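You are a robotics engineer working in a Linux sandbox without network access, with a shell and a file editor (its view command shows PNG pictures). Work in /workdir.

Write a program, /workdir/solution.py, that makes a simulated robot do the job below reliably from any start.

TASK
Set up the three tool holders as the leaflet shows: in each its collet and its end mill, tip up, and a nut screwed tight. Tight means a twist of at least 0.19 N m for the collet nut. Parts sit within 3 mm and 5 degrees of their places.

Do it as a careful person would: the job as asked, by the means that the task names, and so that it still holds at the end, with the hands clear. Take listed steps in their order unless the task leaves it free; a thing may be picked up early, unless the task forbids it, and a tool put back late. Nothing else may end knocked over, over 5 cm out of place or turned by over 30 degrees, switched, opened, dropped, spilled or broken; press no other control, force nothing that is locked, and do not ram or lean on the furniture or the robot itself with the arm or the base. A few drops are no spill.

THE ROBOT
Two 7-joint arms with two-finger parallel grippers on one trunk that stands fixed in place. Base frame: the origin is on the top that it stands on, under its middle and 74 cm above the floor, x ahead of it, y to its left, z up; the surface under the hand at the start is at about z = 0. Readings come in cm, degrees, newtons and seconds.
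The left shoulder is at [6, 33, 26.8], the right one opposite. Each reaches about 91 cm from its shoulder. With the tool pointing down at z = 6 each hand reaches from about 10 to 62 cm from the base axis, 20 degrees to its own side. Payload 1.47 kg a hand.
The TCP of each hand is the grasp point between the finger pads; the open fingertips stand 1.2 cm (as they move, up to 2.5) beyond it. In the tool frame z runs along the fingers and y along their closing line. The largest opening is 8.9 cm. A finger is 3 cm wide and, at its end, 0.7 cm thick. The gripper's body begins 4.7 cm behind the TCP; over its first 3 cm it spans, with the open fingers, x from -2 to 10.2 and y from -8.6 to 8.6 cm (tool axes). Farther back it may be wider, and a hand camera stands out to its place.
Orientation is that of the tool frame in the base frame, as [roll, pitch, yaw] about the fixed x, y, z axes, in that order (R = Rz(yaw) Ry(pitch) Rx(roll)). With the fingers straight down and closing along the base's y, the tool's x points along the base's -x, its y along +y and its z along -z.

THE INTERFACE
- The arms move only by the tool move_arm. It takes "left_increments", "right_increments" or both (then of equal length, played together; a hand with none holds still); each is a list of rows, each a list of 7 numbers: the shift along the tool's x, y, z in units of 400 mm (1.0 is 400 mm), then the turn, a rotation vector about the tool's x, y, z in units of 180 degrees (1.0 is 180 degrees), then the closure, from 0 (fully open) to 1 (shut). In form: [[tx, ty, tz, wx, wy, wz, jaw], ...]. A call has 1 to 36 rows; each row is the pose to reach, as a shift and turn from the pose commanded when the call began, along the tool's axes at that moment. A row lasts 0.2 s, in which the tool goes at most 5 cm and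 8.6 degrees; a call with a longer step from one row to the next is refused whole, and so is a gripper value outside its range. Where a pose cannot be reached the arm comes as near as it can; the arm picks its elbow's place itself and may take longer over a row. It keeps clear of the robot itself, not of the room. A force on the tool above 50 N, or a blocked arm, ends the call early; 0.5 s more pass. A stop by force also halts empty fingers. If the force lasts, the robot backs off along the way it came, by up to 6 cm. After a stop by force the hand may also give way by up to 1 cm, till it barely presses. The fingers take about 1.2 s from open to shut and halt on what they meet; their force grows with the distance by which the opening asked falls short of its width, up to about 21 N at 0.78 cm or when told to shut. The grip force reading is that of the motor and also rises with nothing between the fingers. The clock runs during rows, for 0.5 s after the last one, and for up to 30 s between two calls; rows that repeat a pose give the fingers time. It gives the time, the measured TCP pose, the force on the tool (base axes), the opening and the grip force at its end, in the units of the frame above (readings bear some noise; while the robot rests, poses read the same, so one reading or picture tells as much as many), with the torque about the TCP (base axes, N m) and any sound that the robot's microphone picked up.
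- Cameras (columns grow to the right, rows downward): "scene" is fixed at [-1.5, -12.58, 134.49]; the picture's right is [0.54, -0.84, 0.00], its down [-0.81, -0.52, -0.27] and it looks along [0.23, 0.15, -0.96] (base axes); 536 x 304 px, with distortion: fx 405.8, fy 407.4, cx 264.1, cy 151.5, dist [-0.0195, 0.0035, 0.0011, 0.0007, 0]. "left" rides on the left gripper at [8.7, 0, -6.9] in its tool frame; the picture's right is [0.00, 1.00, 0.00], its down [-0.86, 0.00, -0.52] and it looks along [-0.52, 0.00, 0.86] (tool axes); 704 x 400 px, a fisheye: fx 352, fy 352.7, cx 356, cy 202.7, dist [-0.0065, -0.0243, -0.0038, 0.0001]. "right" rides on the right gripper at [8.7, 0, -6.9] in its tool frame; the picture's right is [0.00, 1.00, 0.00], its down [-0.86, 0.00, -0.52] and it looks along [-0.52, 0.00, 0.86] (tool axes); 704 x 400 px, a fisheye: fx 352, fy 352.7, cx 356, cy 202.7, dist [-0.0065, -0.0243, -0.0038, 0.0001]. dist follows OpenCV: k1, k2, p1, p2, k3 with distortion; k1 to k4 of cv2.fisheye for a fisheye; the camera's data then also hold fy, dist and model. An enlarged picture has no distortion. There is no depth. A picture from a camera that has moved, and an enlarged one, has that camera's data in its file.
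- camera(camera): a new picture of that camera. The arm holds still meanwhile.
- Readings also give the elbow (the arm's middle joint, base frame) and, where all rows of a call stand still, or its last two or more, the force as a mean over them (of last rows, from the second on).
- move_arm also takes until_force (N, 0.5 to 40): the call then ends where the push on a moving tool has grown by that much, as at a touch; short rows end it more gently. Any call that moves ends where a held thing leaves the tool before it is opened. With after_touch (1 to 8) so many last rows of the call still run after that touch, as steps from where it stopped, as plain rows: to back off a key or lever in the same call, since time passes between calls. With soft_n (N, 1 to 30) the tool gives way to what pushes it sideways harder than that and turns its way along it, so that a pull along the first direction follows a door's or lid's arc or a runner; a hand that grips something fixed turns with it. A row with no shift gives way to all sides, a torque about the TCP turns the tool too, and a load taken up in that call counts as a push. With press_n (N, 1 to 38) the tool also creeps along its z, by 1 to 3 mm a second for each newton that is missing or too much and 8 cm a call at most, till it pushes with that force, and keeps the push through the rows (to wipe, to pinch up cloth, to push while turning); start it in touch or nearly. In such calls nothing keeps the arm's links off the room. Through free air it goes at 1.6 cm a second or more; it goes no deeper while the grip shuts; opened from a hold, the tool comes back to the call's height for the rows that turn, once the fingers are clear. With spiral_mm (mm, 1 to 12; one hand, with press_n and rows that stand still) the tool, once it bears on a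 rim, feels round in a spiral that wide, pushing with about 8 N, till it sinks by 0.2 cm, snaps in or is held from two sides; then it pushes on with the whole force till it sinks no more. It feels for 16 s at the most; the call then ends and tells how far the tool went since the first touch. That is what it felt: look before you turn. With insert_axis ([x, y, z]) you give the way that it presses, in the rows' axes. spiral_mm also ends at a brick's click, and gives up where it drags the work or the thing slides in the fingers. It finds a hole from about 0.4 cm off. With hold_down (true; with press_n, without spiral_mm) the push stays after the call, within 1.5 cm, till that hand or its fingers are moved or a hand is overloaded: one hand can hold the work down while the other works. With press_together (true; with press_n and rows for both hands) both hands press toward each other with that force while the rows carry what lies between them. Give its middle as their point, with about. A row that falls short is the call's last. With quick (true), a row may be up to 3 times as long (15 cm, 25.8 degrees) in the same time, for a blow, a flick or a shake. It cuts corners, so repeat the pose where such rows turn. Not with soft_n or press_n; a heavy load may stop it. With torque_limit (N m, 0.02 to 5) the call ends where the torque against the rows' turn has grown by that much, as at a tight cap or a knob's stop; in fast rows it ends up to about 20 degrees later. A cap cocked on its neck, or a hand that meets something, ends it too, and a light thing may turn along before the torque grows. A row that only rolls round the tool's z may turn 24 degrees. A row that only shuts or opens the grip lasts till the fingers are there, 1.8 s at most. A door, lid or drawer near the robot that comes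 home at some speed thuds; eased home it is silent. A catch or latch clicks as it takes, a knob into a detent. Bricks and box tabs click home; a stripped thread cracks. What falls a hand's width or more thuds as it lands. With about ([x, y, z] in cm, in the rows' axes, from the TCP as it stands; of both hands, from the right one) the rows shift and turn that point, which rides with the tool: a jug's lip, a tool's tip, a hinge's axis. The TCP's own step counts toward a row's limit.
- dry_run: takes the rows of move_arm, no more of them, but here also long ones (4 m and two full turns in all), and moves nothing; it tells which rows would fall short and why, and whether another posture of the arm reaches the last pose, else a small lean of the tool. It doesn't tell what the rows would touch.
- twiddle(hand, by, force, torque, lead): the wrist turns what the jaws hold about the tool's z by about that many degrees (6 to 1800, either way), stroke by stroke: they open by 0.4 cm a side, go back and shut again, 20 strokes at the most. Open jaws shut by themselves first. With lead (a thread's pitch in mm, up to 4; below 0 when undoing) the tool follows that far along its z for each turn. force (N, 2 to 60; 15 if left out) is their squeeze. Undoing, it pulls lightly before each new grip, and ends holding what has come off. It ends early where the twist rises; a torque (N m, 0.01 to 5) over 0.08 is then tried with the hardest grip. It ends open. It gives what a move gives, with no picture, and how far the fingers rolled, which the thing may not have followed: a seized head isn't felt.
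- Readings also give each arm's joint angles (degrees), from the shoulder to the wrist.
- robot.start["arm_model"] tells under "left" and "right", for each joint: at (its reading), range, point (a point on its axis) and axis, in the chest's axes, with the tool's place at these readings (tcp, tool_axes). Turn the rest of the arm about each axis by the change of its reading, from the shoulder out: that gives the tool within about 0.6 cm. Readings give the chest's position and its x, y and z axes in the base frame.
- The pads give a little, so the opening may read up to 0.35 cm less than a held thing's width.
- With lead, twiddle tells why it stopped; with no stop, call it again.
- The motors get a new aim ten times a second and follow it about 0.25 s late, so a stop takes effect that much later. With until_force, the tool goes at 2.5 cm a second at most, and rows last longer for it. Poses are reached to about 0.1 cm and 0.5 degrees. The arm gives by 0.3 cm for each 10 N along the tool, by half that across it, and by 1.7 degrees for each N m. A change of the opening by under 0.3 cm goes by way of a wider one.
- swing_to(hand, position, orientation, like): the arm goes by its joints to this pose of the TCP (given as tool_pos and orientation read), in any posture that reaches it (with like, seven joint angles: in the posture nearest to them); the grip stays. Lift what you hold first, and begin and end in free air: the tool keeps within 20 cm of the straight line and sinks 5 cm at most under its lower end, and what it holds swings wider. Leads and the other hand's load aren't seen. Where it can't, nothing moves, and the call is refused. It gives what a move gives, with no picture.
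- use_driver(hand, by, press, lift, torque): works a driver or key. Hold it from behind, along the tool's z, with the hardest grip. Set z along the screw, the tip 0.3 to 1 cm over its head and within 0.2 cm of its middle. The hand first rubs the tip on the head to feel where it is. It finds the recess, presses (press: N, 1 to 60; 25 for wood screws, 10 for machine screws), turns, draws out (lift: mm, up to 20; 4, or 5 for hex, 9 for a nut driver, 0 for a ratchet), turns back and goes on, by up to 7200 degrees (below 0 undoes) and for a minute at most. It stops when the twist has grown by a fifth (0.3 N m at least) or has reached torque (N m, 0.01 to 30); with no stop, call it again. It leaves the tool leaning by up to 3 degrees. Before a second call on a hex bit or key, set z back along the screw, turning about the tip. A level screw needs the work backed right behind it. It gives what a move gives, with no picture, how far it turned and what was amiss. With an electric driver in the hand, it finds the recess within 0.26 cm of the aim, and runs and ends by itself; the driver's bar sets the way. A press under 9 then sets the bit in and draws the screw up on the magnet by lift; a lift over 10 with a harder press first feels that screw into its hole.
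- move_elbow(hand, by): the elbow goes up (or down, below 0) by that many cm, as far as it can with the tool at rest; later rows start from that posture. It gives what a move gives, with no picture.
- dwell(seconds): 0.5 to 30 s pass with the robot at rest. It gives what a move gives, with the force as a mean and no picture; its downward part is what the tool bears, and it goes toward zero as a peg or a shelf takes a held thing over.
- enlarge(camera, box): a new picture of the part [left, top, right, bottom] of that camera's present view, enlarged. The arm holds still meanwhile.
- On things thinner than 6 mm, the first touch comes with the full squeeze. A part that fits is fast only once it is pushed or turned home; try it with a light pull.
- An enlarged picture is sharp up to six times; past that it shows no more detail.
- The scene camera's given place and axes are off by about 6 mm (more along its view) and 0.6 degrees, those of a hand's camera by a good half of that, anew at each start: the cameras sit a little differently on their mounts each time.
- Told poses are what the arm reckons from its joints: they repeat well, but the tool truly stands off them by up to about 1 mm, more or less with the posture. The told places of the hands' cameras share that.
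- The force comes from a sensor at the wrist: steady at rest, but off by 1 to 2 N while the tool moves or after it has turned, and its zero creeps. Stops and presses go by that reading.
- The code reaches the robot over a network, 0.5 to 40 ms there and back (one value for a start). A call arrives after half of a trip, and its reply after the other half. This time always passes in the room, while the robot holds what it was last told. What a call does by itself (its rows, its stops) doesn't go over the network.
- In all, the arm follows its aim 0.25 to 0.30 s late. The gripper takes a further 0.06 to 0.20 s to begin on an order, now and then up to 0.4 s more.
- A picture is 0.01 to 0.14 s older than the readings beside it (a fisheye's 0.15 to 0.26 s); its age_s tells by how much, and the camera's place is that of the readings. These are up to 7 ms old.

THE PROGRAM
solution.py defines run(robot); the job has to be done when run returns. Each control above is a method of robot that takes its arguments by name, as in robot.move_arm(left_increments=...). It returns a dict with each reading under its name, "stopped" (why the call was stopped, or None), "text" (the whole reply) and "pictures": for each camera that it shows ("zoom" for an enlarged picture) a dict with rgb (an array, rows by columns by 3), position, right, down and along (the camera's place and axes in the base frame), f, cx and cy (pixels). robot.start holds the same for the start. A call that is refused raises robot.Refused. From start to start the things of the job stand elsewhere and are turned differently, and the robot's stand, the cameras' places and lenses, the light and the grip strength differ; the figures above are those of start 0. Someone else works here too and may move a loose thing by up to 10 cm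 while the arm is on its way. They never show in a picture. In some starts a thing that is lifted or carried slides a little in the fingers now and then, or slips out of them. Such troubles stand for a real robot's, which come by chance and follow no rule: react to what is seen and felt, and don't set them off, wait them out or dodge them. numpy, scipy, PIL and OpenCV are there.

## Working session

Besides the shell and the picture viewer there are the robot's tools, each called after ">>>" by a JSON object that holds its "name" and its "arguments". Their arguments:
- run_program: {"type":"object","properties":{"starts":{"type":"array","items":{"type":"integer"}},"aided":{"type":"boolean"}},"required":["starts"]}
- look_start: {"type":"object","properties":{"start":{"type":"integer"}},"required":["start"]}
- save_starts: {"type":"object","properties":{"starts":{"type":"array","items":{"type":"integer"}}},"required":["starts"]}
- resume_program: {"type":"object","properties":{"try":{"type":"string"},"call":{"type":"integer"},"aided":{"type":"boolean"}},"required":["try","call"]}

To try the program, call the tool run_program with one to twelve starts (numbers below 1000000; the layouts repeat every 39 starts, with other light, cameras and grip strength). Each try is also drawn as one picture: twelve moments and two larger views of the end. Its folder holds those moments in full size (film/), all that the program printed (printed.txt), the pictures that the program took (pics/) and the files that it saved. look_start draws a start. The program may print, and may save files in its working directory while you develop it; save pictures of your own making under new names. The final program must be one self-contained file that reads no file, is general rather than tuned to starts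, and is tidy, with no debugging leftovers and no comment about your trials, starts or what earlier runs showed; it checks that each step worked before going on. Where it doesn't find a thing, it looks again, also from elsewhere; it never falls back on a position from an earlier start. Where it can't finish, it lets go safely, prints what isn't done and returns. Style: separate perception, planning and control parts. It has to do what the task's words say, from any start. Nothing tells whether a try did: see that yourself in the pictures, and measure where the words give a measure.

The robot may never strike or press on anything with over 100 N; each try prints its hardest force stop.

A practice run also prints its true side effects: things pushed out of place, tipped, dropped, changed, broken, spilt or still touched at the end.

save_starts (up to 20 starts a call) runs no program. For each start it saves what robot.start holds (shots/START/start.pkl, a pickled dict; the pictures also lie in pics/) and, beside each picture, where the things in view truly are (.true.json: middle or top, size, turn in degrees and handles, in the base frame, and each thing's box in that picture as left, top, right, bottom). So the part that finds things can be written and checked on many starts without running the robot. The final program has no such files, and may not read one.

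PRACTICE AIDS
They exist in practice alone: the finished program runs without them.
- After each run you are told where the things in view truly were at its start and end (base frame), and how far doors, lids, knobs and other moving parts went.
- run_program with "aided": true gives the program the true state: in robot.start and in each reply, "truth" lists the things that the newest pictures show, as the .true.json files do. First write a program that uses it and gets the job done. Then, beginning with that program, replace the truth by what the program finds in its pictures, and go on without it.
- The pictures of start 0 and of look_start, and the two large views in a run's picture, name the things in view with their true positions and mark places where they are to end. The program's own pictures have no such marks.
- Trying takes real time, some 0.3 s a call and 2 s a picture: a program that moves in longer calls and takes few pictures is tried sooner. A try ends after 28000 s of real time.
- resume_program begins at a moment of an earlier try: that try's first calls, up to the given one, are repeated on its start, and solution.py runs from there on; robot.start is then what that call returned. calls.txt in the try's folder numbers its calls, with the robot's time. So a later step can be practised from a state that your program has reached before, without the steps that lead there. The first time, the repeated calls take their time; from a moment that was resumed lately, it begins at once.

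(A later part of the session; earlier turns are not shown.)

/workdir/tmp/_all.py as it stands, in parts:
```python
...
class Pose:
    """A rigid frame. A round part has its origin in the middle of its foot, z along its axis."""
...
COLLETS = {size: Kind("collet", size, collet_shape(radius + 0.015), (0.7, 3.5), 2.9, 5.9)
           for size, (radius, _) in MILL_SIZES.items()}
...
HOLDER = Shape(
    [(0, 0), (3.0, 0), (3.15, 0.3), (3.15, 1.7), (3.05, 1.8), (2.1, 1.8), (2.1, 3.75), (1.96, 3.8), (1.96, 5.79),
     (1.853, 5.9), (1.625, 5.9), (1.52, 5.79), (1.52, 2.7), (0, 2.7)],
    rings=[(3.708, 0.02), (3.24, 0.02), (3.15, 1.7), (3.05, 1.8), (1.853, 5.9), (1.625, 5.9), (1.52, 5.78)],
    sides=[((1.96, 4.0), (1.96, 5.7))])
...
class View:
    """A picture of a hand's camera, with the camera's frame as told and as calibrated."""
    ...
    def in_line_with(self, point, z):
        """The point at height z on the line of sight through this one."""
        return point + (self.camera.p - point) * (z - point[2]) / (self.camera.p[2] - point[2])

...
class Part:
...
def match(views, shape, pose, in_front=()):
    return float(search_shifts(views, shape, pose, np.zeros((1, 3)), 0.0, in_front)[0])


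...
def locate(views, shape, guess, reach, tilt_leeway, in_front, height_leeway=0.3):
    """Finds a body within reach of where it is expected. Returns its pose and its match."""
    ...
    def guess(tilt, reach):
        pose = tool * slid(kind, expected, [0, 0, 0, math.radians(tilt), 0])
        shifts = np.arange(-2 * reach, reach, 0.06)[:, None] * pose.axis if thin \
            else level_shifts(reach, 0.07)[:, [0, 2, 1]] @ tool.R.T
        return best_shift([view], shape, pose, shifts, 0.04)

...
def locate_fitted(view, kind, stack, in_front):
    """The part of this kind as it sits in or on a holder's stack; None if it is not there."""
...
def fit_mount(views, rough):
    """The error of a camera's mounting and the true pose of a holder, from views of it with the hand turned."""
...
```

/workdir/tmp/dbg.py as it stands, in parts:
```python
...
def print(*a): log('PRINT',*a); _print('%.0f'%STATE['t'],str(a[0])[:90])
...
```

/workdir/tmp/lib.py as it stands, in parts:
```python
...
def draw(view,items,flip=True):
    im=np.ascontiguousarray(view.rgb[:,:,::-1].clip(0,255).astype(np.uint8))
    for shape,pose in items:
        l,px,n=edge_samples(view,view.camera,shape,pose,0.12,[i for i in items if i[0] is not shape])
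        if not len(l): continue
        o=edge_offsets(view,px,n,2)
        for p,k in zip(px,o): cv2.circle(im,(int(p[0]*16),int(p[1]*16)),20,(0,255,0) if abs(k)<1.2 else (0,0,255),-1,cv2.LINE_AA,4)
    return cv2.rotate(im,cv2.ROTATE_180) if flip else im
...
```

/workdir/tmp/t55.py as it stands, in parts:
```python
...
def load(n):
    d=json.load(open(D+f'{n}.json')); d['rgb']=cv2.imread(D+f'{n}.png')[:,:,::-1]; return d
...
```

```bash
cd /workdir; ls runs/035_start248/pics | head -120 | tr '\n' ' '; cat runs/035_start248/pics/134_*.json; cat tmp/cam.py; sed -n 1,181p src/c_fit.py
```

```text
000_left.json 000_left.png 000_right.json 000_right.png 000_scene.json 000_scene.png 007_right.json 007_right.png 011_right.json 011_right.png 014_right.json 014_right.png 018_right.json 018_right.png 021_left.json 021_left.png 025_left.json 025_left.png 028_left.json 028_left.png 031_left.json 031_left.png 035_zoom.json 035_zoom.png 036_zoom.json 036_zoom.png 037_zoom.json 037_zoom.png 041_zoom.json 041_zoom.png 044_zoom.json 044_zoom.png 048_zoom.json 048_zoom.png 053_zoom.json 053_zoom.png 057_zoom.json 057_zoom.png 061_zoom.json 061_zoom.png 065_right.json 065_right.png 068_right.json 068_right.png 069_zoom.json 069_zoom.png 070_zoom.json 070_zoom.png 074_right.json 074_right.png 075_zoom.json 075_zoom.png 076_zoom.json 076_zoom.png 080_right.json 080_right.png 081_zoom.json 081_zoom.png 084_right.json 084_right.png 085_zoom.json 085_zoom.png 089_right.json 089_right.png 092_left.json 092_left.png 096_left.json 096_left.png 097_zoom.json 097_zoom.png 098_zoom.json 098_zoom.png 099_zoom.json 099_zoom.png 100_zoom.json 100_zoom.png 104_left.json 104_left.png 105_zoom.json 105_zoom.png 106_zoom.json 106_zoom.png 111_zoom.json 111_zoom.png 112_left.json 112_left.png 114_zoom.json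 114_zoom.png 124_zoom.json 124_zoom.png 125_zoom.json 125_zoom.png 127_zoom.json 127_zoom.png 128_zoom.json 128_zoom.png 134_zoom.json 134_zoom.png 136_left.json 136_left.png 140_zoom.json 140_zoom.png 144_zoom.json 144_zoom.png 149_zoom.json 149_zoom.png 150_left.json 150_left.png 152_zoom.json 152_zoom.png 156_left.json 156_left.png 157_zoom.json 157_zoom.png 158_zoom.json 158_zoom.png 163_zoom.json 163_zoom.png 164_left.json 164_left.png {"position": [36.67, -5.17, 28.88], "right": [-0.7664, -0.6423, -0.0017], "down": [-0.5511, 0.6561, 0.5156], "along": [-0.33, 0.396, -0.8569], "f": 1130.4, "cx": 357.4, "cy": 441.5, "age_s": 0.209}import numpy as np, cv2, pickle, math
def load(f):
    p=pickle.load(open(f+'.pkl','rb')); p['rgb']=cv2.imread(f+'.png')[:,:,::-1].copy(); return p
def start(s): return pickle.load(open(f'/workdir/shots/{s}/start.pkl','rb'))
def proj(p,P):
    P=np.asarray(P,float); d=P-p['position']; x,y,z=d@p['right'],d@p['down'],d@p['along']
    m=p.get('model')
    if m=='fisheye':
        r=np.hypot(x,y); th=np.arctan2(r,z); k=p['dist']; td=th*(1+k[0]*th**2+k[1]*th**4+k[2]*th**6+k[3]*th**8)
        return np.stack([p['cx']+p['f']*td*x/r,p['cy']+p['fy']*td*y/r],-1)
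    x,y=x/z,y/z
    if m=='radial':
        k=p['dist']; r2=x*x+y*y; s=1+k[0]*r2+k[1]*r2**2
        x,y=x*s+2*k[2]*x*y+k[3]*(r2+2*x*x),y*s+k[2]*(r2+2*y*y)+2*k[3]*x*y
    return np.stack([p['cx']+p['f']*x,p['cy']+p.get('fy',p['f'])*y],-1)
def ray(p,uv):
    uv=np.asarray(uv,float).reshape(-1,1,2); K=np.array([[p['f'],0,p['cx']],[0,p.get('fy',p['f']),p['cy']],[0,0,1]])
    m=p.get('model')
    if m=='fisheye': n=cv2.fisheye.undistortPoints(uv,K,np.array(p['dist']))
    else: n=cv2.undistortPoints(uv,K,np.array(p['dist']) if m else None)
    n=n.reshape(-1,2); d=n[:,:1]*p['right']+n[:,1:]*p['down']+p['along']
    return d/np.linalg.norm(d,axis=1,keepdims=True)
def onz(p,uv,z):
    d=ray(p,uv); return p['position']+d*((z-p['position'][2])/d[:,2:])


# ======================================================================================
# Perception: fitting round parts to the edges in enlarged pictures
# ======================================================================================

class Lens:
    """A fisheye, or the plain lens of an enlarged picture."""

    def __init__(self, picture):
        self.f = np.array([picture["f"], picture.get("fy", picture["f"])], float)
        self.centre = np.array([picture["cx"], picture["cy"]], float)
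        self.size = np.array(np.shape(picture["rgb"])[1::-1])
        self.bend = np.r_[picture["dist"][::-1], 1.0] if picture.get("model") == "fisheye" else None

    def pixels(self, local):
        if self.bend is None:
            return self.centre + self.f * local[..., :2] / np.maximum(local[..., 2:], 1e-3)
        aside = np.linalg.norm(local[..., :2], axis=-1, keepdims=True) + 1e-9
        angle = np.minimum(np.arctan2(aside, local[..., 2:]), 1.45)
        return self.centre + self.f * local[..., :2] / aside * angle * np.polyval(self.bend, angle ** 2)

    def covers(self, pixels, border):
        return ((pixels > border) & (pixels < self.size - border)).all(-1)


class View:
    """A picture of a hand's camera, with the camera's frame as told and as calibrated."""

    def __init__(self, picture, mount_error=np.zeros(6), jaw_width=None):
        self.rgb = np.asarray(picture["rgb"], np.float32)
        self.lens = Lens(picture)
        axes = np.stack([picture["right"], picture["down"], picture["along"]], 1)
        self.told = Pose(np.array(picture["position"], float), rotation(axes))
        self.camera = self.told.nudged(mount_error)
        self.tool = self.told * CAMERA_MOUNT.inverse()
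        self.jaw_width = jaw_width
        self.smooth = cv2.GaussianBlur(self.rgb, (0, 0), 0.8)
        self._directions = {}

    def project(self, points, camera=None):
        return self.lens.pixels((camera or self.camera).inverse().apply(points))

    def scale(self, point):
        """Pixels for each centimetre at that point."""
        return self.lens.f[0] / max((point - self.camera.p) @ self.camera.axis, 1.0)

    def in_line_with(self, point, z):
        """The point at height z on the line of sight through this one."""
        return point + (self.camera.p - point) * (z - point[2]) / (self.camera.p[2] - point[2])

    def shows(self, points, in_front=(), border=3):
        """Which points are in the picture, behind neither the hand's fingers nor a (body, pose) in front."""
        seen = self.lens.covers(self.project(points), border)
        for body, pose in in_front:
            seen &= ~body.hides(pose.inverse().apply(points), pose.inverse().apply(self.camera.p))
        if self.jaw_width is not None:
            to_tool = self.tool.inverse()
            local, eye = to_tool.apply(points), to_tool.apply(self.camera.p)
            for box in finger_boxes(self.jaw_width):
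                seen &= ~box.hides(local, eye)
        return seen

    def colours(self, pixels, image=None):
        pixels = np.asarray(pixels, np.float32)
        flat = pixels.reshape(-1, 1, 2) if pixels.ndim < 3 else pixels
        image = self.smooth if image is None else image
        values = cv2.remap(image, flat, None, cv2.INTER_LINEAR, borderMode=cv2.BORDER_REPLICATE)
        return values.reshape(pixels.shape[:-1] + image.shape[2:])

    def tint(self, points):
        """The usual tint at these points."""
        logs = np.log(self.colours(self.project(points)) + 4)
        return np.median(logs[:, [0, 2]] - logs[:, 1:2], axis=0)

    @cached_property
    def surfaces(self):
        """What each pixel shows: WOOD, TEAL, BLUE or OTHER. The bench sets the white balance."""
        logs = np.log(self.smooth + 4)
        tints, light = logs[..., [0, 2]] - logs[..., 1:2], logs[..., 1]
        woody = np.linalg.norm(tints - SURFACE_TINTS[WOOD], axis=-1) < 0.2
        if woody.mean() > 0.03:
            tints = tints - np.median(tints[woody], axis=0) + SURFACE_TINTS[WOOD]
        light = light - np.median(light[woody] if woody.mean() > 0.03 else light)
        depth = np.clip(tints @ SURFACE_TINTS.T / (SURFACE_TINTS ** 2).sum(1), 0.72, 1.6)
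        misfit = np.linalg.norm(tints[..., None, :] - depth[..., None] * SURFACE_TINTS, axis=-1)
        labels = np.where(misfit.min(-1) < 0.09, misfit.argmin(-1), OTHER)
        labels[(labels == WOOD) & ((light < -0.62) | (light > 0.5))] = OTHER
        return labels.astype(np.uint8)

    def surfaces_at(self, points, in_front=()):
        """The surface seen toward each point, or UNSEEN."""
        pixels = np.clip(np.round(self.project(points)), 0, self.lens.size - 1).astype(int)
        flat = points.reshape(-1, 3)
        seen = self.shows(flat, in_front) & (unit(flat - self.camera.p) @ self.camera.axis > 0.48)
        return np.where(seen.reshape(points.shape[:-1]), self.surfaces[pixels[..., 1], pixels[..., 0]], UNSEEN)

    def directions(self, blur):
        """At each pixel, cosine and sine of twice the edge normal's angle, fading where no edge is."""
        if blur not in self._directions:
            image = cv2.GaussianBlur(np.log(self.rgb + 25.0), (0, 0), max(0.9, blur / 2))
            gx, gy = (cv2.Sobel(image, -1, *order, scale=0.125) for order in ((1, 0), (0, 1)))
            xx, yy, xy = (gx * gx).sum(2), (gy * gy).sum(2), (gx * gy).sum(2)
            floor = (0.03 / max(0.9, blur / 2)) ** 2
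            field_ = np.dstack([xx - yy, 2 * xy]) / (xx + yy + floor)[..., None]
            self._directions[blur] = cv2.GaussianBlur(field_, (0, 0), blur * 0.7)
        return self._directions[blur]


def edge_samples(view, camera, shape, pose, spacing, in_front=()):
    """The shape's visible edge points: in its own frame, as pixels, and their normals in the picture."""
    local, tangents = shape.edges(pose.inverse().apply(camera.p), spacing)
    points = pose.apply(local)
    seen = view.shows(points, in_front)
    local, points, tangents = local[seen], points[seen], tangents[seen] @ pose.R.T
    pixels = view.project(points, camera)
    along = unit(view.project(points + 0.01 * tangents, camera) - pixels)
    return local, pixels, along[:, ::-1] * [1, -1]


def edge_offsets(view, pixels, normals, reach):
    """Signed distance along each normal to the likeliest edge within reach pixels; NaN where none is."""
    steps = np.arange(-math.ceil(reach) - 2, math.ceil(reach) + 3, dtype=float)
    line = pixels[:, None] + steps[:, None] * normals[:, None]
    aside = 1.5 * (normals[:, ::-1] * [1, -1])[:, None]
    profile = sum(view.colours(line + k * aside) for k in (-1, 0, 1)) / 3
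    slope = np.linalg.norm(profile[:, 2:] - profile[:, :-2], axis=2) / 2
    left, middle, right = slope[:, :-2], slope[:, 1:-1], slope[:, 2:]
    contrast = middle / (profile[:, 2:-2].mean(2) + 40.0)
    peak = (middle >= left) & (middle > right) & (contrast > 0.014)
    worth = np.where(peak, np.minimum(contrast, 0.06) * np.exp(-(steps[2:-2] / reach) ** 2), 0.0)
    rows, best = np.arange(len(pixels)), worth.argmax(1)
    a, b, c = left[rows, best], middle[rows, best], right[rows, best]
    offsets = steps[2:-2][best] + 0.5 * (a - c) / np.minimum(a - 2 * b + c, -1e-6)
    return np.where(worth[rows, best] > 0, offsets, np.nan)


def on_edges(view, pixels, normals, blur):
    """For each pixel: 1 if an edge with that normal runs through it, 0 if none does, below 0 if one crosses."""
    wanted = np.stack([normals[:, 0] ** 2 - normals[:, 1] ** 2, 2 * normals.prod(1)], 1)
    return (view.colours(pixels, view.directions(blur)) * wanted).sum(-1)


def search_shifts(views, shape, pose, shifts, blur_cm, in_front=()):
    """How well the shape lies on edges for each shift of the pose (1 is everywhere, 0 is chance)."""
    total, count = np.zeros(len(shifts)), 0
    for view in views:
        local, _, normals = edge_samples(view, view.camera, shape, pose, 0.3, in_front)
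        if len(local) > 8:
            blur = float(2 ** round(math.log2(max(1.0, blur_cm * view.scale(pose.p)))))
            pixels = view.project(pose.apply(local) + shifts[:, None])
            total += np.maximum(on_edges(view, pixels, normals, blur), -0.1).sum(1)
            count += len(local)
    return total / max(count, 1)


def fit_edges(layout, leeway, reaches, in_front=()):
    """Fits numbers x (near 0, within leeway) so that each (view, camera, shape, pose) in layout(x) lies on edges."""
    leeway = np.asarray(leeway, float)
    x = np.zeros(len(leeway))
    for reach in reaches:
        now = layout(x)
        varied = [layout(x + 1e-4 * step) for step in np.eye(len(x))]
        slopes, offsets = [], []
        for k, (view, camera, shape, pose) in enumerate(now):
            local, pixels, normals = edge_samples(view, camera, shape, pose, 0.12, in_front)
            if len(local):
                offsets.append(edge_offsets(view, pixels, normals, reach))
                moved = [view.project(other[k][3].apply(local), other[k][1]) for other in varied]
                slopes.append(np.stack([((m - pixels) * normals).sum(1) / 1e-4 for m in moved], 1))
        if not offsets:
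            break
        slopes, offsets = np.concatenate(slopes), np.concatenate(offsets)
        found = np.isfinite(offsets)
        slopes, offsets, step = slopes[found], offsets[found], np.zeros(len(x))
        for softness in np.geomspace(reach, max(0.6, reach / 4), 5):
            weights = 0.1 / (1 + ((offsets - slopes @ step) / softness) ** 2) ** 2
            normal = slopes.T @ (slopes * weights[:, None]) + np.diag(leeway ** -2)
            step = np.linalg.solve(normal, slopes.T @ (weights * offsets) - x / leeway ** 2)
        x = x + step
    return x
```

```bash
cd /workdir; cat > tmp/t40.py <<'EOF'
exec(open('/workdir/tmp/lib.py').read())
import json
def rv(run,n,he=np.zeros(6),w=8.88):
    f=glob.glob('/workdir/runs/%s/pics/%03d_*.png'%(run,n))[0]
    p=json.load(open(f[:-4]+'.json')); p['rgb']=cv2.imread(f)[:,:,::-1].copy()
    return View(p,he,w)
if __name__=='__main__':
    R='035_start248'
    holder=Pose(np.array([31.76,2.01,7.4]))
    views=[rv(R,n) for n in (41,44,48)]
    seen=[]
    for v in views:
        pose,score=locate([v],HOLDER,holder,1.4,1.0,[]); print(pose.p,pose.tilt,score); seen.append(pose)
    he,h=fit_mount(views,seen); print(he[:3],np.degrees(he[3:]),h.p)
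    for n in (41,44,48):
        v=rv(R,n,he); print(match([v],HOLDER,h))
    v=rv(R,134,he,4.6)
    pose,score=locate([v],HOLDER,h,0.4,0.1,[],0.03); print(pose.p,score)
    r=locate_fitted(v,COLLETS['small'],[(HOLDER,Pose(pose.p))],[]); print(r.pose.p-pose.p,r.pose.tilt,r.match)
    ims=[draw(rv(R,n,he),[(HOLDER,h)]) for n in (41,44,48)]+[draw(v,[(HOLDER,Pose(pose.p)),(r.shape,r.pose)])]
    cv2.imwrite('/workdir/tmp/o.png',np.hstack([cv2.resize(i,(490,490),interpolation=cv2.INTER_AREA) for i in ims]))
EOF
python tmp/t40.py; sed -n 1,152p src/h_hand.py
```

```text
[31.14  1.54  7.92] 0.09542815468804243 0.5695641625011575
[31.42  1.35  7.91] 0.38043840630850667 0.544461433299834
[31.13  1.14  7.83] 0.3053420585485229 0.5631229407206928
[ 0.17 -0.34  0.38] [ 0.15 -0.06 -0.06] [31.22  1.35  7.41]
0.5739058647260329
0.5318693314336643
0.5683324998148316
[31.25  1.34  7.45] 0.541486225126412
[-0.02  0.06  3.27] 2.002596275766671 0.6756275422870872


# ======================================================================================
# Control: one hand
# ======================================================================================

class Trouble(Exception):
    """A step did not work out; the text says what was seen or felt."""


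class Slip(Trouble):
    """The hand has lost what it held."""


class Displaced(Trouble):
    """A holder is not where it was."""


class Stuck(Exception):
    """The job cannot be finished."""


GENTLE = 6.0         # newtons at which a guarded move ends
TIGHT_TORQUE = 0.3   # newton metres, safely above the 0.19 that count as tight


class Hand:
    """Moves one arm, works its fingers and takes pictures with its camera."""

    def __init__(self, robot, side):
        self.robot, self.side = robot, side
        self.arm = Arm(robot.start, side)
        self.lens = Lens(robot.start["pictures"][side])
        self.mount_error = np.zeros(6)
        self.closure = 1 - robot.start[side + "_gripper_width"] / FULL_OPENING
        self.at_rest = True
        self.kind = self.held = None   # what it holds, and its pose in the tool frame
        self.shunned = []              # tool poses at which the present step went wrong
        self._read(robot.start)

    def _read(self, reply):
        def reading(name):
            return np.array(reply[f"{self.side}_{name}"], float)
        self.pose = Pose(reading("tool_pos"), Rotation.from_euler("xyz", reading("orientation"), True).as_matrix())
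        self.q = np.radians(reading("joint angles"))
        self.width = float(reading("gripper_width"))
        self.stopped = reply.get("stopped")
        if not self.stopped and "out of reach" in reply.get("text", ""):
            self.stopped = "the pose is out of reach"

    def _call(self, control, **arguments):
        try:
            return getattr(self.robot, control)(**arguments)
        except self.robot.Refused as refusal:
            raise Trouble(f"{control} is refused: {refusal}") from refusal

    def _play(self, rows, **guards):
        rows = [[*map(float, row), min(1.0, max(0.0, self.closure))] for row in rows]
        self._read(self._call("move_arm", **{self.side + "_increments": rows}, **guards))

    def slide(self, target, step=3.5, rest=0, **guards):
        """Goes straight to the pose by step cm a row. Returns why it stopped short, or None."""
        while True:
            start, change = self.pose, self.pose.change_to(target)
            needed = max(1, math.ceil(np.linalg.norm(change[:3]) / step), math.ceil(np.linalg.norm(change[3:]) / 0.13))
            count = min(needed, 36 - rest)
            shares = [k / needed for k in range(1, count + 1)] + [count / needed] * rest
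            self._play([share * np.r_[change[:3] / 40, change[3:] / math.pi] for share in shares], **guards)
            self.at_rest = rest >= 3 and not self.stopped
            if self.stopped:
                return self.stopped
            self.pose = start.nudged(change * shares[-1])
            if count == needed:
                return None

    def swing(self, q):
        """Goes by the joints to this posture. Returns why it did not get there, or None."""
        goal = self.arm.pose(q)
        try:
            self._read(self._call("swing_to", hand=self.side, position=goal.p.tolist(), like=np.degrees(q).tolist(),
                                  orientation=roll_pitch_yaw(goal.R)))
        except Trouble as refusal:
            return str(refusal)
        self.at_rest = False
        return self.stopped

    def set_opening(self, width):
        self.closure, pose = 1 - width / FULL_OPENING, self.pose
        self._play([np.zeros(6)])
        self.pose = pose

    def bulk(self):
        return load_points(self.kind, self.held) if self.kind else hand_points(self.width)

    def holds(self):
        """Whether the fingers stand as they do on the part that they took."""
        return self.kind is not None and abs(self.width - held_width(self.kind, self.held) + 0.08) < 0.3

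    def check_hold(self):
        if self.kind and not self.holds():
            raise Slip("it has slipped out of the fingers")

    def let_go(self, opening):
        self.set_opening(opening)
        self.kind = None

    def screw(self, degrees, torque):
        """Turns a nut on along its thread. Returns whether it came to the torque."""
        self._read(self._call("twiddle", hand=self.side, by=degrees, lead=THREAD_PITCH_MM, torque=torque))
        self.closure, self.at_rest = 1 - self.width / FULL_OPENING, False
        return "torque asked for" in (self.stopped or "")

    def unwind(self, q):
        """Rolls the hand half way back to this posture, so that the short way for the rest is within its range."""
        axis = self.arm.forward(self.q)[3][0, 6]
        return self.slide(Pose(self.pose.p, turn(axis * (q[6] - self.q[6]) / 2) @ self.pose.R))

    def feel_in(self):
        """Feels round in a spiral for the hole under what the hand holds, and pushes it in."""
        self._play([np.zeros(6)] * 3, press_n=8, spiral_mm=4, insert_axis=(-self.pose.R[2]).tolist())
        self.at_rest = False

    def settle(self):
        """Pictures lag behind the readings, so the arm rests before one is taken."""
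        if not self.at_rest:
            self._read(self._call("dwell", seconds=0.6))
            self.at_rest = True

    def _view(self, picture):
        view = View(picture, self.mount_error, self.width)
        self.pose = view.tool
        return view

    def look(self):
        self.settle()
        return self._view(self._call("camera", camera=self.side)["pictures"][self.side])

    def _from_camera(self, point):
        return (self.pose * CAMERA_MOUNT).nudged(self.mount_error).inverse().apply(point)

    def faces(self, point):
        """Whether the point is well inside the camera's picture."""
        return self.lens.covers(self.lens.pixels(self._from_camera(point)), 50)

    def zoom(self, point, radius):
        """An enlarged picture of what lies within radius of the point."""
        self.settle()
        local = self._from_camera(point)
        half = np.clip(self.lens.f[0] * math.asin(min(0.9, radius / np.linalg.norm(local))), 30, self.lens.size[1] / 2)
        middle = np.clip(self.lens.pixels(local), half, self.lens.size - half)
        box = [int(round(v)) for v in np.r_[middle - half, middle + half]]
        return self._view(self._call("enlarge", camera=self.side, box=box)["pictures"]["zoom"])
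```

```bash
cd /workdir; cat > tmp/t41.py <<'EOF'
exec(open('/workdir/tmp/t40.py').read().split("if __name__")[0])
import time
from multiprocessing import Pool
def locate_uncalibrated(view, guess, in_front):
    guesses = [Pose(view.in_line_with(guess.p, guess.p[2] + by)) for by in (0, -0.7, 0.7, -1.4, 1.4)]
    return max((locate([view], HOLDER, pose, 1.6, 1.0, in_front) for pose in guesses), key=lambda e: e[1])
def aim(v):
    c=(v.lens.size/2-v.lens.centre)/v.lens.f; d=v.told.R@np.r_[c,1.0]
    p=v.told.p+d*(10.4-v.told.p[2])/d[2]; return Pose(np.r_[p[:2],7.4])
def one(R):
    ns=[int(os.path.basename(f)[:3]) for f in sorted(glob.glob('/workdir/runs/%s/pics/*_zoom.png'%R))][:9]
    out=[]
    for nn in (ns[3:6],ns[6:9]):
        views=[rv(R,n) for n in nn]; g=Pose(np.mean([aim(v).p for v in views],0)); s=''
        for f in (lambda v:locate([v],HOLDER,g,1.4,1.0,[]),lambda v:locate_uncalibrated(v,g,[])):
            t=time.process_time(); r=[f(v) for v in views]
            he,h=fit_mount(views,[a for a,_ in r]); t=time.process_time()-t
            s+=' | %s %s z%.2f m%.2f %.1fs'%(np.array([b for _,b in r]),he[:3],h.p[2],min(match([rv(R,n,he)],HOLDER,h) for n in nn),t)
        out.append(R+s)
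    return '\n'.join(out)
Rs=[os.path.basename(d) for b in ('030','031','035') for d in sorted(glob.glob('/workdir/runs/%s_*'%b))]
with Pool(os.cpu_count()) as P:
    for r in P.imap(one,Rs): print(r)
EOF
nproc; OMP_NUM_THREADS=1 python tmp/t41.py
```

```text
2
030_start224 | [0.88 0.92 0.88] [-0.07  0.12  0.43] z7.41 m0.88 0.5s | [0.88 0.92 0.88] [-0.07  0.12  0.43] z7.41 m0.88 1.1s
030_start224 | [0.9  0.91 0.9 ] [0.19 0.13 0.1 ] z7.40 m0.90 0.4s | [0.9  0.91 0.9 ] [0.19 0.13 0.1 ] z7.40 m0.90 1.2s
030_start225 | [0.93 0.87 0.91] [-0.14 -0.08 -0.14] z7.40 m0.87 0.5s | [0.93 0.87 0.91] [-0.14 -0.08 -0.14] z7.40 m0.87 1.1s
030_start225 | [0.86 0.84 0.85] [-0.29 -0.24 -0.33] z7.40 m0.78 0.4s | [0.86 0.84 0.85] [-0.29 -0.24 -0.33] z7.40 m0.78 1.1s
030_start226 | [0.9  0.92 0.91] [ 0.12  0.07 -0.18] z7.40 m0.88 0.4s | [0.9  0.92 0.91] [ 0.13  0.07 -0.18] z7.40 m0.88 1.1s
030_start226 | [0.87 0.86 0.85] [ 0.19 -0.13 -0.05] z7.40 m0.84 0.4s | [0.87 0.86 0.85] [ 0.19 -0.13 -0.05] z7.40 m0.84 1.1s
030_start227 | [0.9  0.94 0.89] [ 0.09  0.28 -0.08] z7.39 m0.89 0.4s | [0.9  0.94 0.89] [ 0.09  0.28 -0.08] z7.39 m0.89 1.2s
030_start227 | [0.85 0.83 0.85] [-0.07  0.13  0.27] z7.40 m0.82 0.4s | [0.85 0.83 0.85] [-0.07  0.13  0.27] z7.40 m0.82 1.2s
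030_start228 | [0.91 0.93 0.91] [0.13 0.7  0.42] z7.40 m0.90 0.4s | [0.91 0.93 0.91] [0.13 0.7  0.42] z7.40 m0.90 1.1s
030_start228 | [0.87 0.8  0.87] [ 0.11  0.24 -0.69] z7.38 m0.79 0.4s | [0.87 0.8  0.87] [ 0.11  0.24 -0.69] z7.38 m0.79 1.1s
030_start229 | [0.9  0.89 0.9 ] [ 0.1   0.28 -0.8 ] z7.38 m0.88 0.4s | [0.9  0.89 0.9 ] [ 0.1   0.28 -0.8 ] z7.38 m0.88 1.1s
030_start229 | [0.86 0.86 0.85] [ 0.08 -0.17 -0.21] z7.40 m0.85 0.4s | [0.86 0.86 0.85] [ 0.08 -0.17 -0.21] z7.40 m0.85 1.1s
030_start230 | [0.9  0.93 0.9 ] [0.06 0.35 0.44] z7.41 m0.90 0.4s | [0.9  0.93 0.9 ] [0.06 0.35 0.44] z7.41 m0.90 1.1s
030_start230 | [0.89 0.92 0.9 ] [-0.23 -0.07  0.06] z7.41 m0.88 0.4s | [0.89 0.92 0.9 ] [-0.23 -0.07  0.06] z7.41 m0.88 1.1s
030_start231 | [0.9  0.92 0.91] [ 0.12 -0.11  0.09] z7.41 m0.90 0.4s | [0.9  0.92 0.91] [ 0.12 -0.11  0.09] z7.41 m0.90 1.1s
030_start231 | [0.89 0.91 0.89] [-0.3  -0.23 -0.07] z7.40 m0.89 0.4s | [0.89 0.91 0.89] [-0.3  -0.23 -0.07] z7.40 m0.89 1.1s
030_start232 | [0.93 0.87 0.93] [-0.13 -0.47 -0.01] z7.41 m0.86 0.4s | [0.93 0.87 0.93] [-0.13 -0.47 -0.01] z7.41 m0.86 1.1s
030_start232 | [0.86 0.86 0.85] [ 0.07  0.02 -0.47] z7.39 m0.85 0.4s | [0.86 0.86 0.85] [ 0.07  0.02 -0.47] z7.39 m0.85 1.1s
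030_start233 | [0.92 0.94 0.91] [-0.18  0.08  0.25] z7.40 m0.91 0.4s | [0.92 0.94 0.91] [-0.18  0.08  0.25] z7.40 m0.91 1.1s
030_start233 | [0.88 0.83 0.86] [ 0.2  -0.04  0.56] z7.41 m0.81 0.4s | [0.88 0.83 0.86] [ 0.2  -0.04  0.56] z7.41 m0.81 1.1s
030_start234 | [0.86 0.85 0.87] [ 0.39 -0.04  0.33] z7.41 m0.84 0.4s | [0.86 0.85 0.87] [ 0.39 -0.04  0.33] z7.41 m0.84 1.2s
030_start234 | [0.91 0.91 0.91] [ 0.27  0.22 -0.37] z7.39 m0.77 0.4s | [0.91 0.91 0.91] [ 0.27  0.22 -0.37] z7.39 m0.77 1.2s
030_start235 | [0.85 0.86 0.84] [-0.05  0.25  0.06] z7.40 m0.84 0.4s | [0.85 0.86 0.85] [-0.05  0.25  0.06] z7.40 m0.84 1.1s
030_start235 | [0.9  0.89 0.9 ] [-0.18 -0.14 -0.33] z7.39 m0.87 0.4s | [0.9  0.89 0.9 ] [-0.18 -0.14 -0.33] z7.39 m0.87 1.1s
031_start236 | [0.9  0.89 0.9 ] [ 0.01 -0.05  0.46] z7.41 m0.89 0.5s | [0.9  0.89 0.9 ] [ 0.01 -0.05  0.46] z7.41 m0.89 1.2s
031_start236 | [0.9  0.91 0.91] [ 0.03 -0.28 -0.52] z7.39 m0.90 0.4s | [0.9  0.91 0.91] [ 0.03 -0.28 -0.52] z7.39 m0.90 1.1s
031_start237 | [0.92 0.89 0.91] [0.07 0.33 0.23] z7.40 m0.88 0.4s | [0.92 0.89 0.91] [0.07 0.33 0.23] z7.40 m0.88 1.1s
031_start237 | [0.86 0.85 0.87] [-0.18  0.35 -0.63] z7.38 m0.85 0.4s | [0.86 0.85 0.87] [-0.18  0.35 -0.63] z7.38 m0.85 1.2s
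031_start238 | [0.86 0.85 0.85] [0.09 0.08 0.34] z7.41 m0.82 0.4s | [0.86 0.85 0.85] [0.09 0.08 0.34] z7.41 m0.82 1.2s
031_start238 | [0.9  0.86 0.89] [ 0.1   0.05 -0.39] z7.39 m0.79 0.5s | [0.9  0.86 0.89] [ 0.1   0.05 -0.39] z7.39 m0.79 1.2s
031_start239 | [0.91 0.92 0.9 ] [-0.08 -0.08 -0.37] z7.40 m0.90 0.4s | [0.91 0.92 0.91] [-0.08 -0.08 -0.37] z7.40 m0.90 1.2s
031_start239 | [0.91 0.92 0.9 ] [ 0.    0.08 -0.01] z7.40 m0.82 0.5s | [0.91 0.92 0.9 ] [ 0.    0.08 -0.01] z7.40 m0.82 1.2s
031_start240 | [0.86 0.86 0.88] [0.13 0.21 0.06] z7.40 m0.85 0.4s | [0.86 0.86 0.88] [0.13 0.21 0.06] z7.40 m0.85 1.2s
031_start240 | [0.91 0.92 0.93] [ 0.09 -0.31 -0.51] z7.40 m0.90 0.4s | [0.91 0.92 0.93] [ 0.09 -0.31 -0.51] z7.40 m0.90 1.2s
031_start241 | [0.92 0.93 0.92] [ 0.27 -0.49 -0.07] z7.41 m0.91 0.5s | [0.92 0.93 0.92] [ 0.27 -0.49 -0.07] z7.41 m0.91 1.2s
031_start241 | [0.89 0.92 0.89] [-0.01 -0.27 -0.11] z7.40 m0.71 0.4s | [0.89 0.92 0.89] [-0.01 -0.27 -0.11] z7.40 m0.71 1.2s
031_start242 | [0.92 0.91 0.91] [0.12 0.28 0.1 ] z7.40 m0.72 0.4s | [0.92 0.91 0.91] [0.12 0.28 0.1 ] z7.40 m0.72 1.2s
031_start242 | [0.89 0.91 0.88] [-0.07  0.    0.66] z7.42 m0.87 0.4s | [0.89 0.91 0.88] [-0.07  0.    0.66] z7.42 m0.88 1.1s
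031_start243 | [0.9  0.91 0.9 ] [-0.14  0.14 -0.46] z7.39 m0.89 0.4s | [0.9  0.91 0.9 ] [-0.14  0.14 -0.46] z7.39 m0.89 1.2s
031_start243 | [0.91 0.91 0.91] [-0.4   0.07  0.12] z7.40 m0.88 0.4s | [0.91 0.91 0.91] [-0.4   0.07  0.12] z7.40 m0.88 1.2s
031_start244 | [0.86 0.86 0.87] [ 0.2   0.18 -0.36] z7.39 m0.83 0.4s | [0.86 0.86 0.87] [ 0.2   0.18 -0.36] z7.39 m0.83 1.1s
031_start244 | [0.91 0.92 0.92] [-0.02  0.4   0.74] z7.41 m0.89 0.4s | [0.91 0.92 0.92] [-0.02  0.4   0.74] z7.41 m0.89 1.1s
031_start245 | [0.9  0.91 0.9 ] [ 0.09  0.03 -0.11] z7.40 m0.89 0.4s | [0.9  0.91 0.9 ] [ 0.09  0.03 -0.11] z7.40 m0.89 1.2s
031_start245 | [0.9  0.92 0.89] [-0.02  0.48 -0.26] z7.39 m0.89 0.4s | [0.9  0.92 0.89] [-0.02  0.48 -0.26] z7.39 m0.89 1.2s
031_start246 | [0.87 0.86 0.88] [0.31 0.16 0.25] z7.41 m0.82 0.4s | [0.87 0.86 0.88] [0.31 0.16 0.25] z7.41 m0.82 1.1s
031_start246 | [0.9  0.88 0.9 ] [-0.19 -0.02 -0.15] z7.40 m0.66 0.4s | [0.9  0.88 0.9 ] [-0.19 -0.02 -0.14] z7.40 m0.66 1.1s
031_start247 | [0.91 0.91 0.9 ] [ 0.1   0.25 -0.15] z7.39 m0.80 0.4s | [0.91 0.91 0.9 ] [ 0.1   0.25 -0.15] z7.39 m0.80 1.2s
031_start247 | [0.9  0.91 0.9 ] [-0.27 -0.05 -0.05] z7.40 m0.87 0.4s | [0.9  0.91 0.9 ] [-0.27 -0.05 -0.04] z7.40 m0.87 1.1s
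035_start248 | [0.57 0.52 0.56] [ 0.18 -0.33  0.37] z7.41 m0.53 0.4s | [0.92 0.88 0.9 ] [ 0.04 -0.41  0.94] z7.43 m0.83 1.1s
035_start248 | [0.85 0.85 0.86] [-0.45  0.34 -0.27] z7.39 m0.84 0.4s | [0.85 0.85 0.86] [-0.45  0.34 -0.27] z7.39 m0.84 1.1s
035_start249 | [0.91 0.87 0.9 ] [-0.14  0.4  -0.07] z7.39 m0.86 0.4s | [0.91 0.87 0.9 ] [-0.14  0.4  -0.07] z7.39 m0.86 1.1s
035_start249 | [0.87 0.85 0.87] [0.63 0.1  0.43] z7.41 m0.84 0.4s | [0.87 0.85 0.87] [0.63 0.09 0.43] z7.41 m0.84 1.2s
035_start250 | [0.88 0.85 0.87] [0.33 0.2  0.34] z7.41 m0.85 0.4s | [0.88 0.85 0.87] [0.33 0.2  0.34] z7.41 m0.85 1.2s
035_start250 | [0.9  0.92 0.89] [-0.52  0.07 -0.08] z7.40 m0.89 0.4s | [0.9  0.92 0.89] [-0.52  0.07 -0.08] z7.40 m0.89 1.1s
035_start251 | [0.9  0.92 0.89] [-0.15  0.33  0.28] z7.40 m0.89 0.4s | [0.9  0.92 0.89] [-0.15  0.33  0.28] z7.40 m0.89 1.1s
035_start251 | [0.9 0.9 0.9] [-0.16 -0.06  0.42] z7.41 m0.58 0.4s | [0.9  0.91 0.9 ] [-0.16 -0.06  0.42] z7.41 m0.58 1.1s
035_start252 | [0.9  0.87 0.9 ] [ 0.16 -0.16 -0.73] z7.39 m0.87 0.4s | [0.9  0.87 0.9 ] [ 0.16 -0.16 -0.73] z7.39 m0.87 1.1s
035_start252 | [0.91 0.86 0.91] [0.18 0.39 0.34] z7.40 m0.84 0.4s | [0.91 0.86 0.91] [0.18 0.39 0.34] z7.40 m0.84 1.1s
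035_start253 | [0.91 0.92 0.9 ] [ 0.15  0.22 -0.34] z7.39 m0.88 0.4s | [0.91 0.92 0.9 ] [ 0.15  0.21 -0.34] z7.39 m0.88 1.1s
035_start253 | [0.85 0.8  0.87] [0.1  0.19 0.61] z7.41 m0.80 0.4s | [0.85 0.8  0.87] [0.1  0.19 0.61] z7.41 m0.80 1.2s
035_start254 | [0.91 0.92 0.92] [ 0.03  0.31 -0.34] z7.39 m0.91 0.4s | [0.91 0.92 0.92] [ 0.03  0.31 -0.34] z7.39 m0.91 1.2s
035_start254 | [0.9 0.9 0.9] [-0.06 -0.07  0.75] z7.42 m0.87 0.4s | [0.9 0.9 0.9] [-0.06 -0.07  0.75] z7.42 m0.87 1.1s
035_start255 | [0.5  0.53 0.47] [-0.02  0.42 -0.53] z7.38 m0.53 0.4s | [0.87 0.86 0.86] [-0.05  0.28 -1.01] z7.37 m0.86 1.2s
035_start255 | [0.89 0.91 0.9 ] [ 0.13  0.14 -0.34] z7.39 m0.86 0.4s | [0.89 0.91 0.9 ] [ 0.13  0.14 -0.34] z7.39 m0.86 1.2s
035_start256 | [0.9  0.91 0.9 ] [-0.44 -0.12  0.31] z7.41 m0.90 0.4s | [0.9  0.91 0.9 ] [-0.44 -0.12  0.31] z7.41 m0.90 1.2s
035_start256 | [0.9  0.88 0.89] [ 0.02 -0.    0.14] z7.40 m0.88 0.4s | [0.9  0.88 0.89] [ 0.02 -0.    0.14] z7.40 m0.88 1.1s
035_start257 | [0.92 0.91 0.92] [ 0.   -0.27 -0.03] z7.40 m0.91 0.4s | [0.92 0.91 0.92] [ 0.   -0.27 -0.03] z7.40 m0.91 1.2s
035_start257 | [0.9  0.93 0.89] [ 0.11 -0.04 -0.22] z7.40 m0.88 0.4s | [0.9  0.93 0.89] [ 0.11 -0.04 -0.22] z7.40 m0.88 1.1s
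035_start258 | [0.91 0.92 0.91] [-0.26 -0.26  0.17] z7.41 m0.88 0.4s | [0.91 0.92 0.91] [-0.26 -0.26  0.17] z7.41 m0.88 1.2s
035_start258 | [0.88 0.85 0.85] [-0.01  0.37  0.35] z7.40 m0.85 0.4s | [0.88 0.85 0.86] [-0.01  0.37  0.35] z7.40 m0.85 1.2s
035_start259 | [0.91 0.92 0.9 ] [ 0.08 -0.2   0.62] z7.42 m0.90 0.4s | [0.91 0.92 0.9 ] [ 0.08 -0.2   0.62] z7.42 m0.90 1.2s
035_start259 | [0.89 0.91 0.87] [0.07 0.4  0.11] z7.40 m0.87 0.4s | [0.89 0.91 0.87] [0.07 0.4  0.11] z7.40 m0.87 1.1s
```

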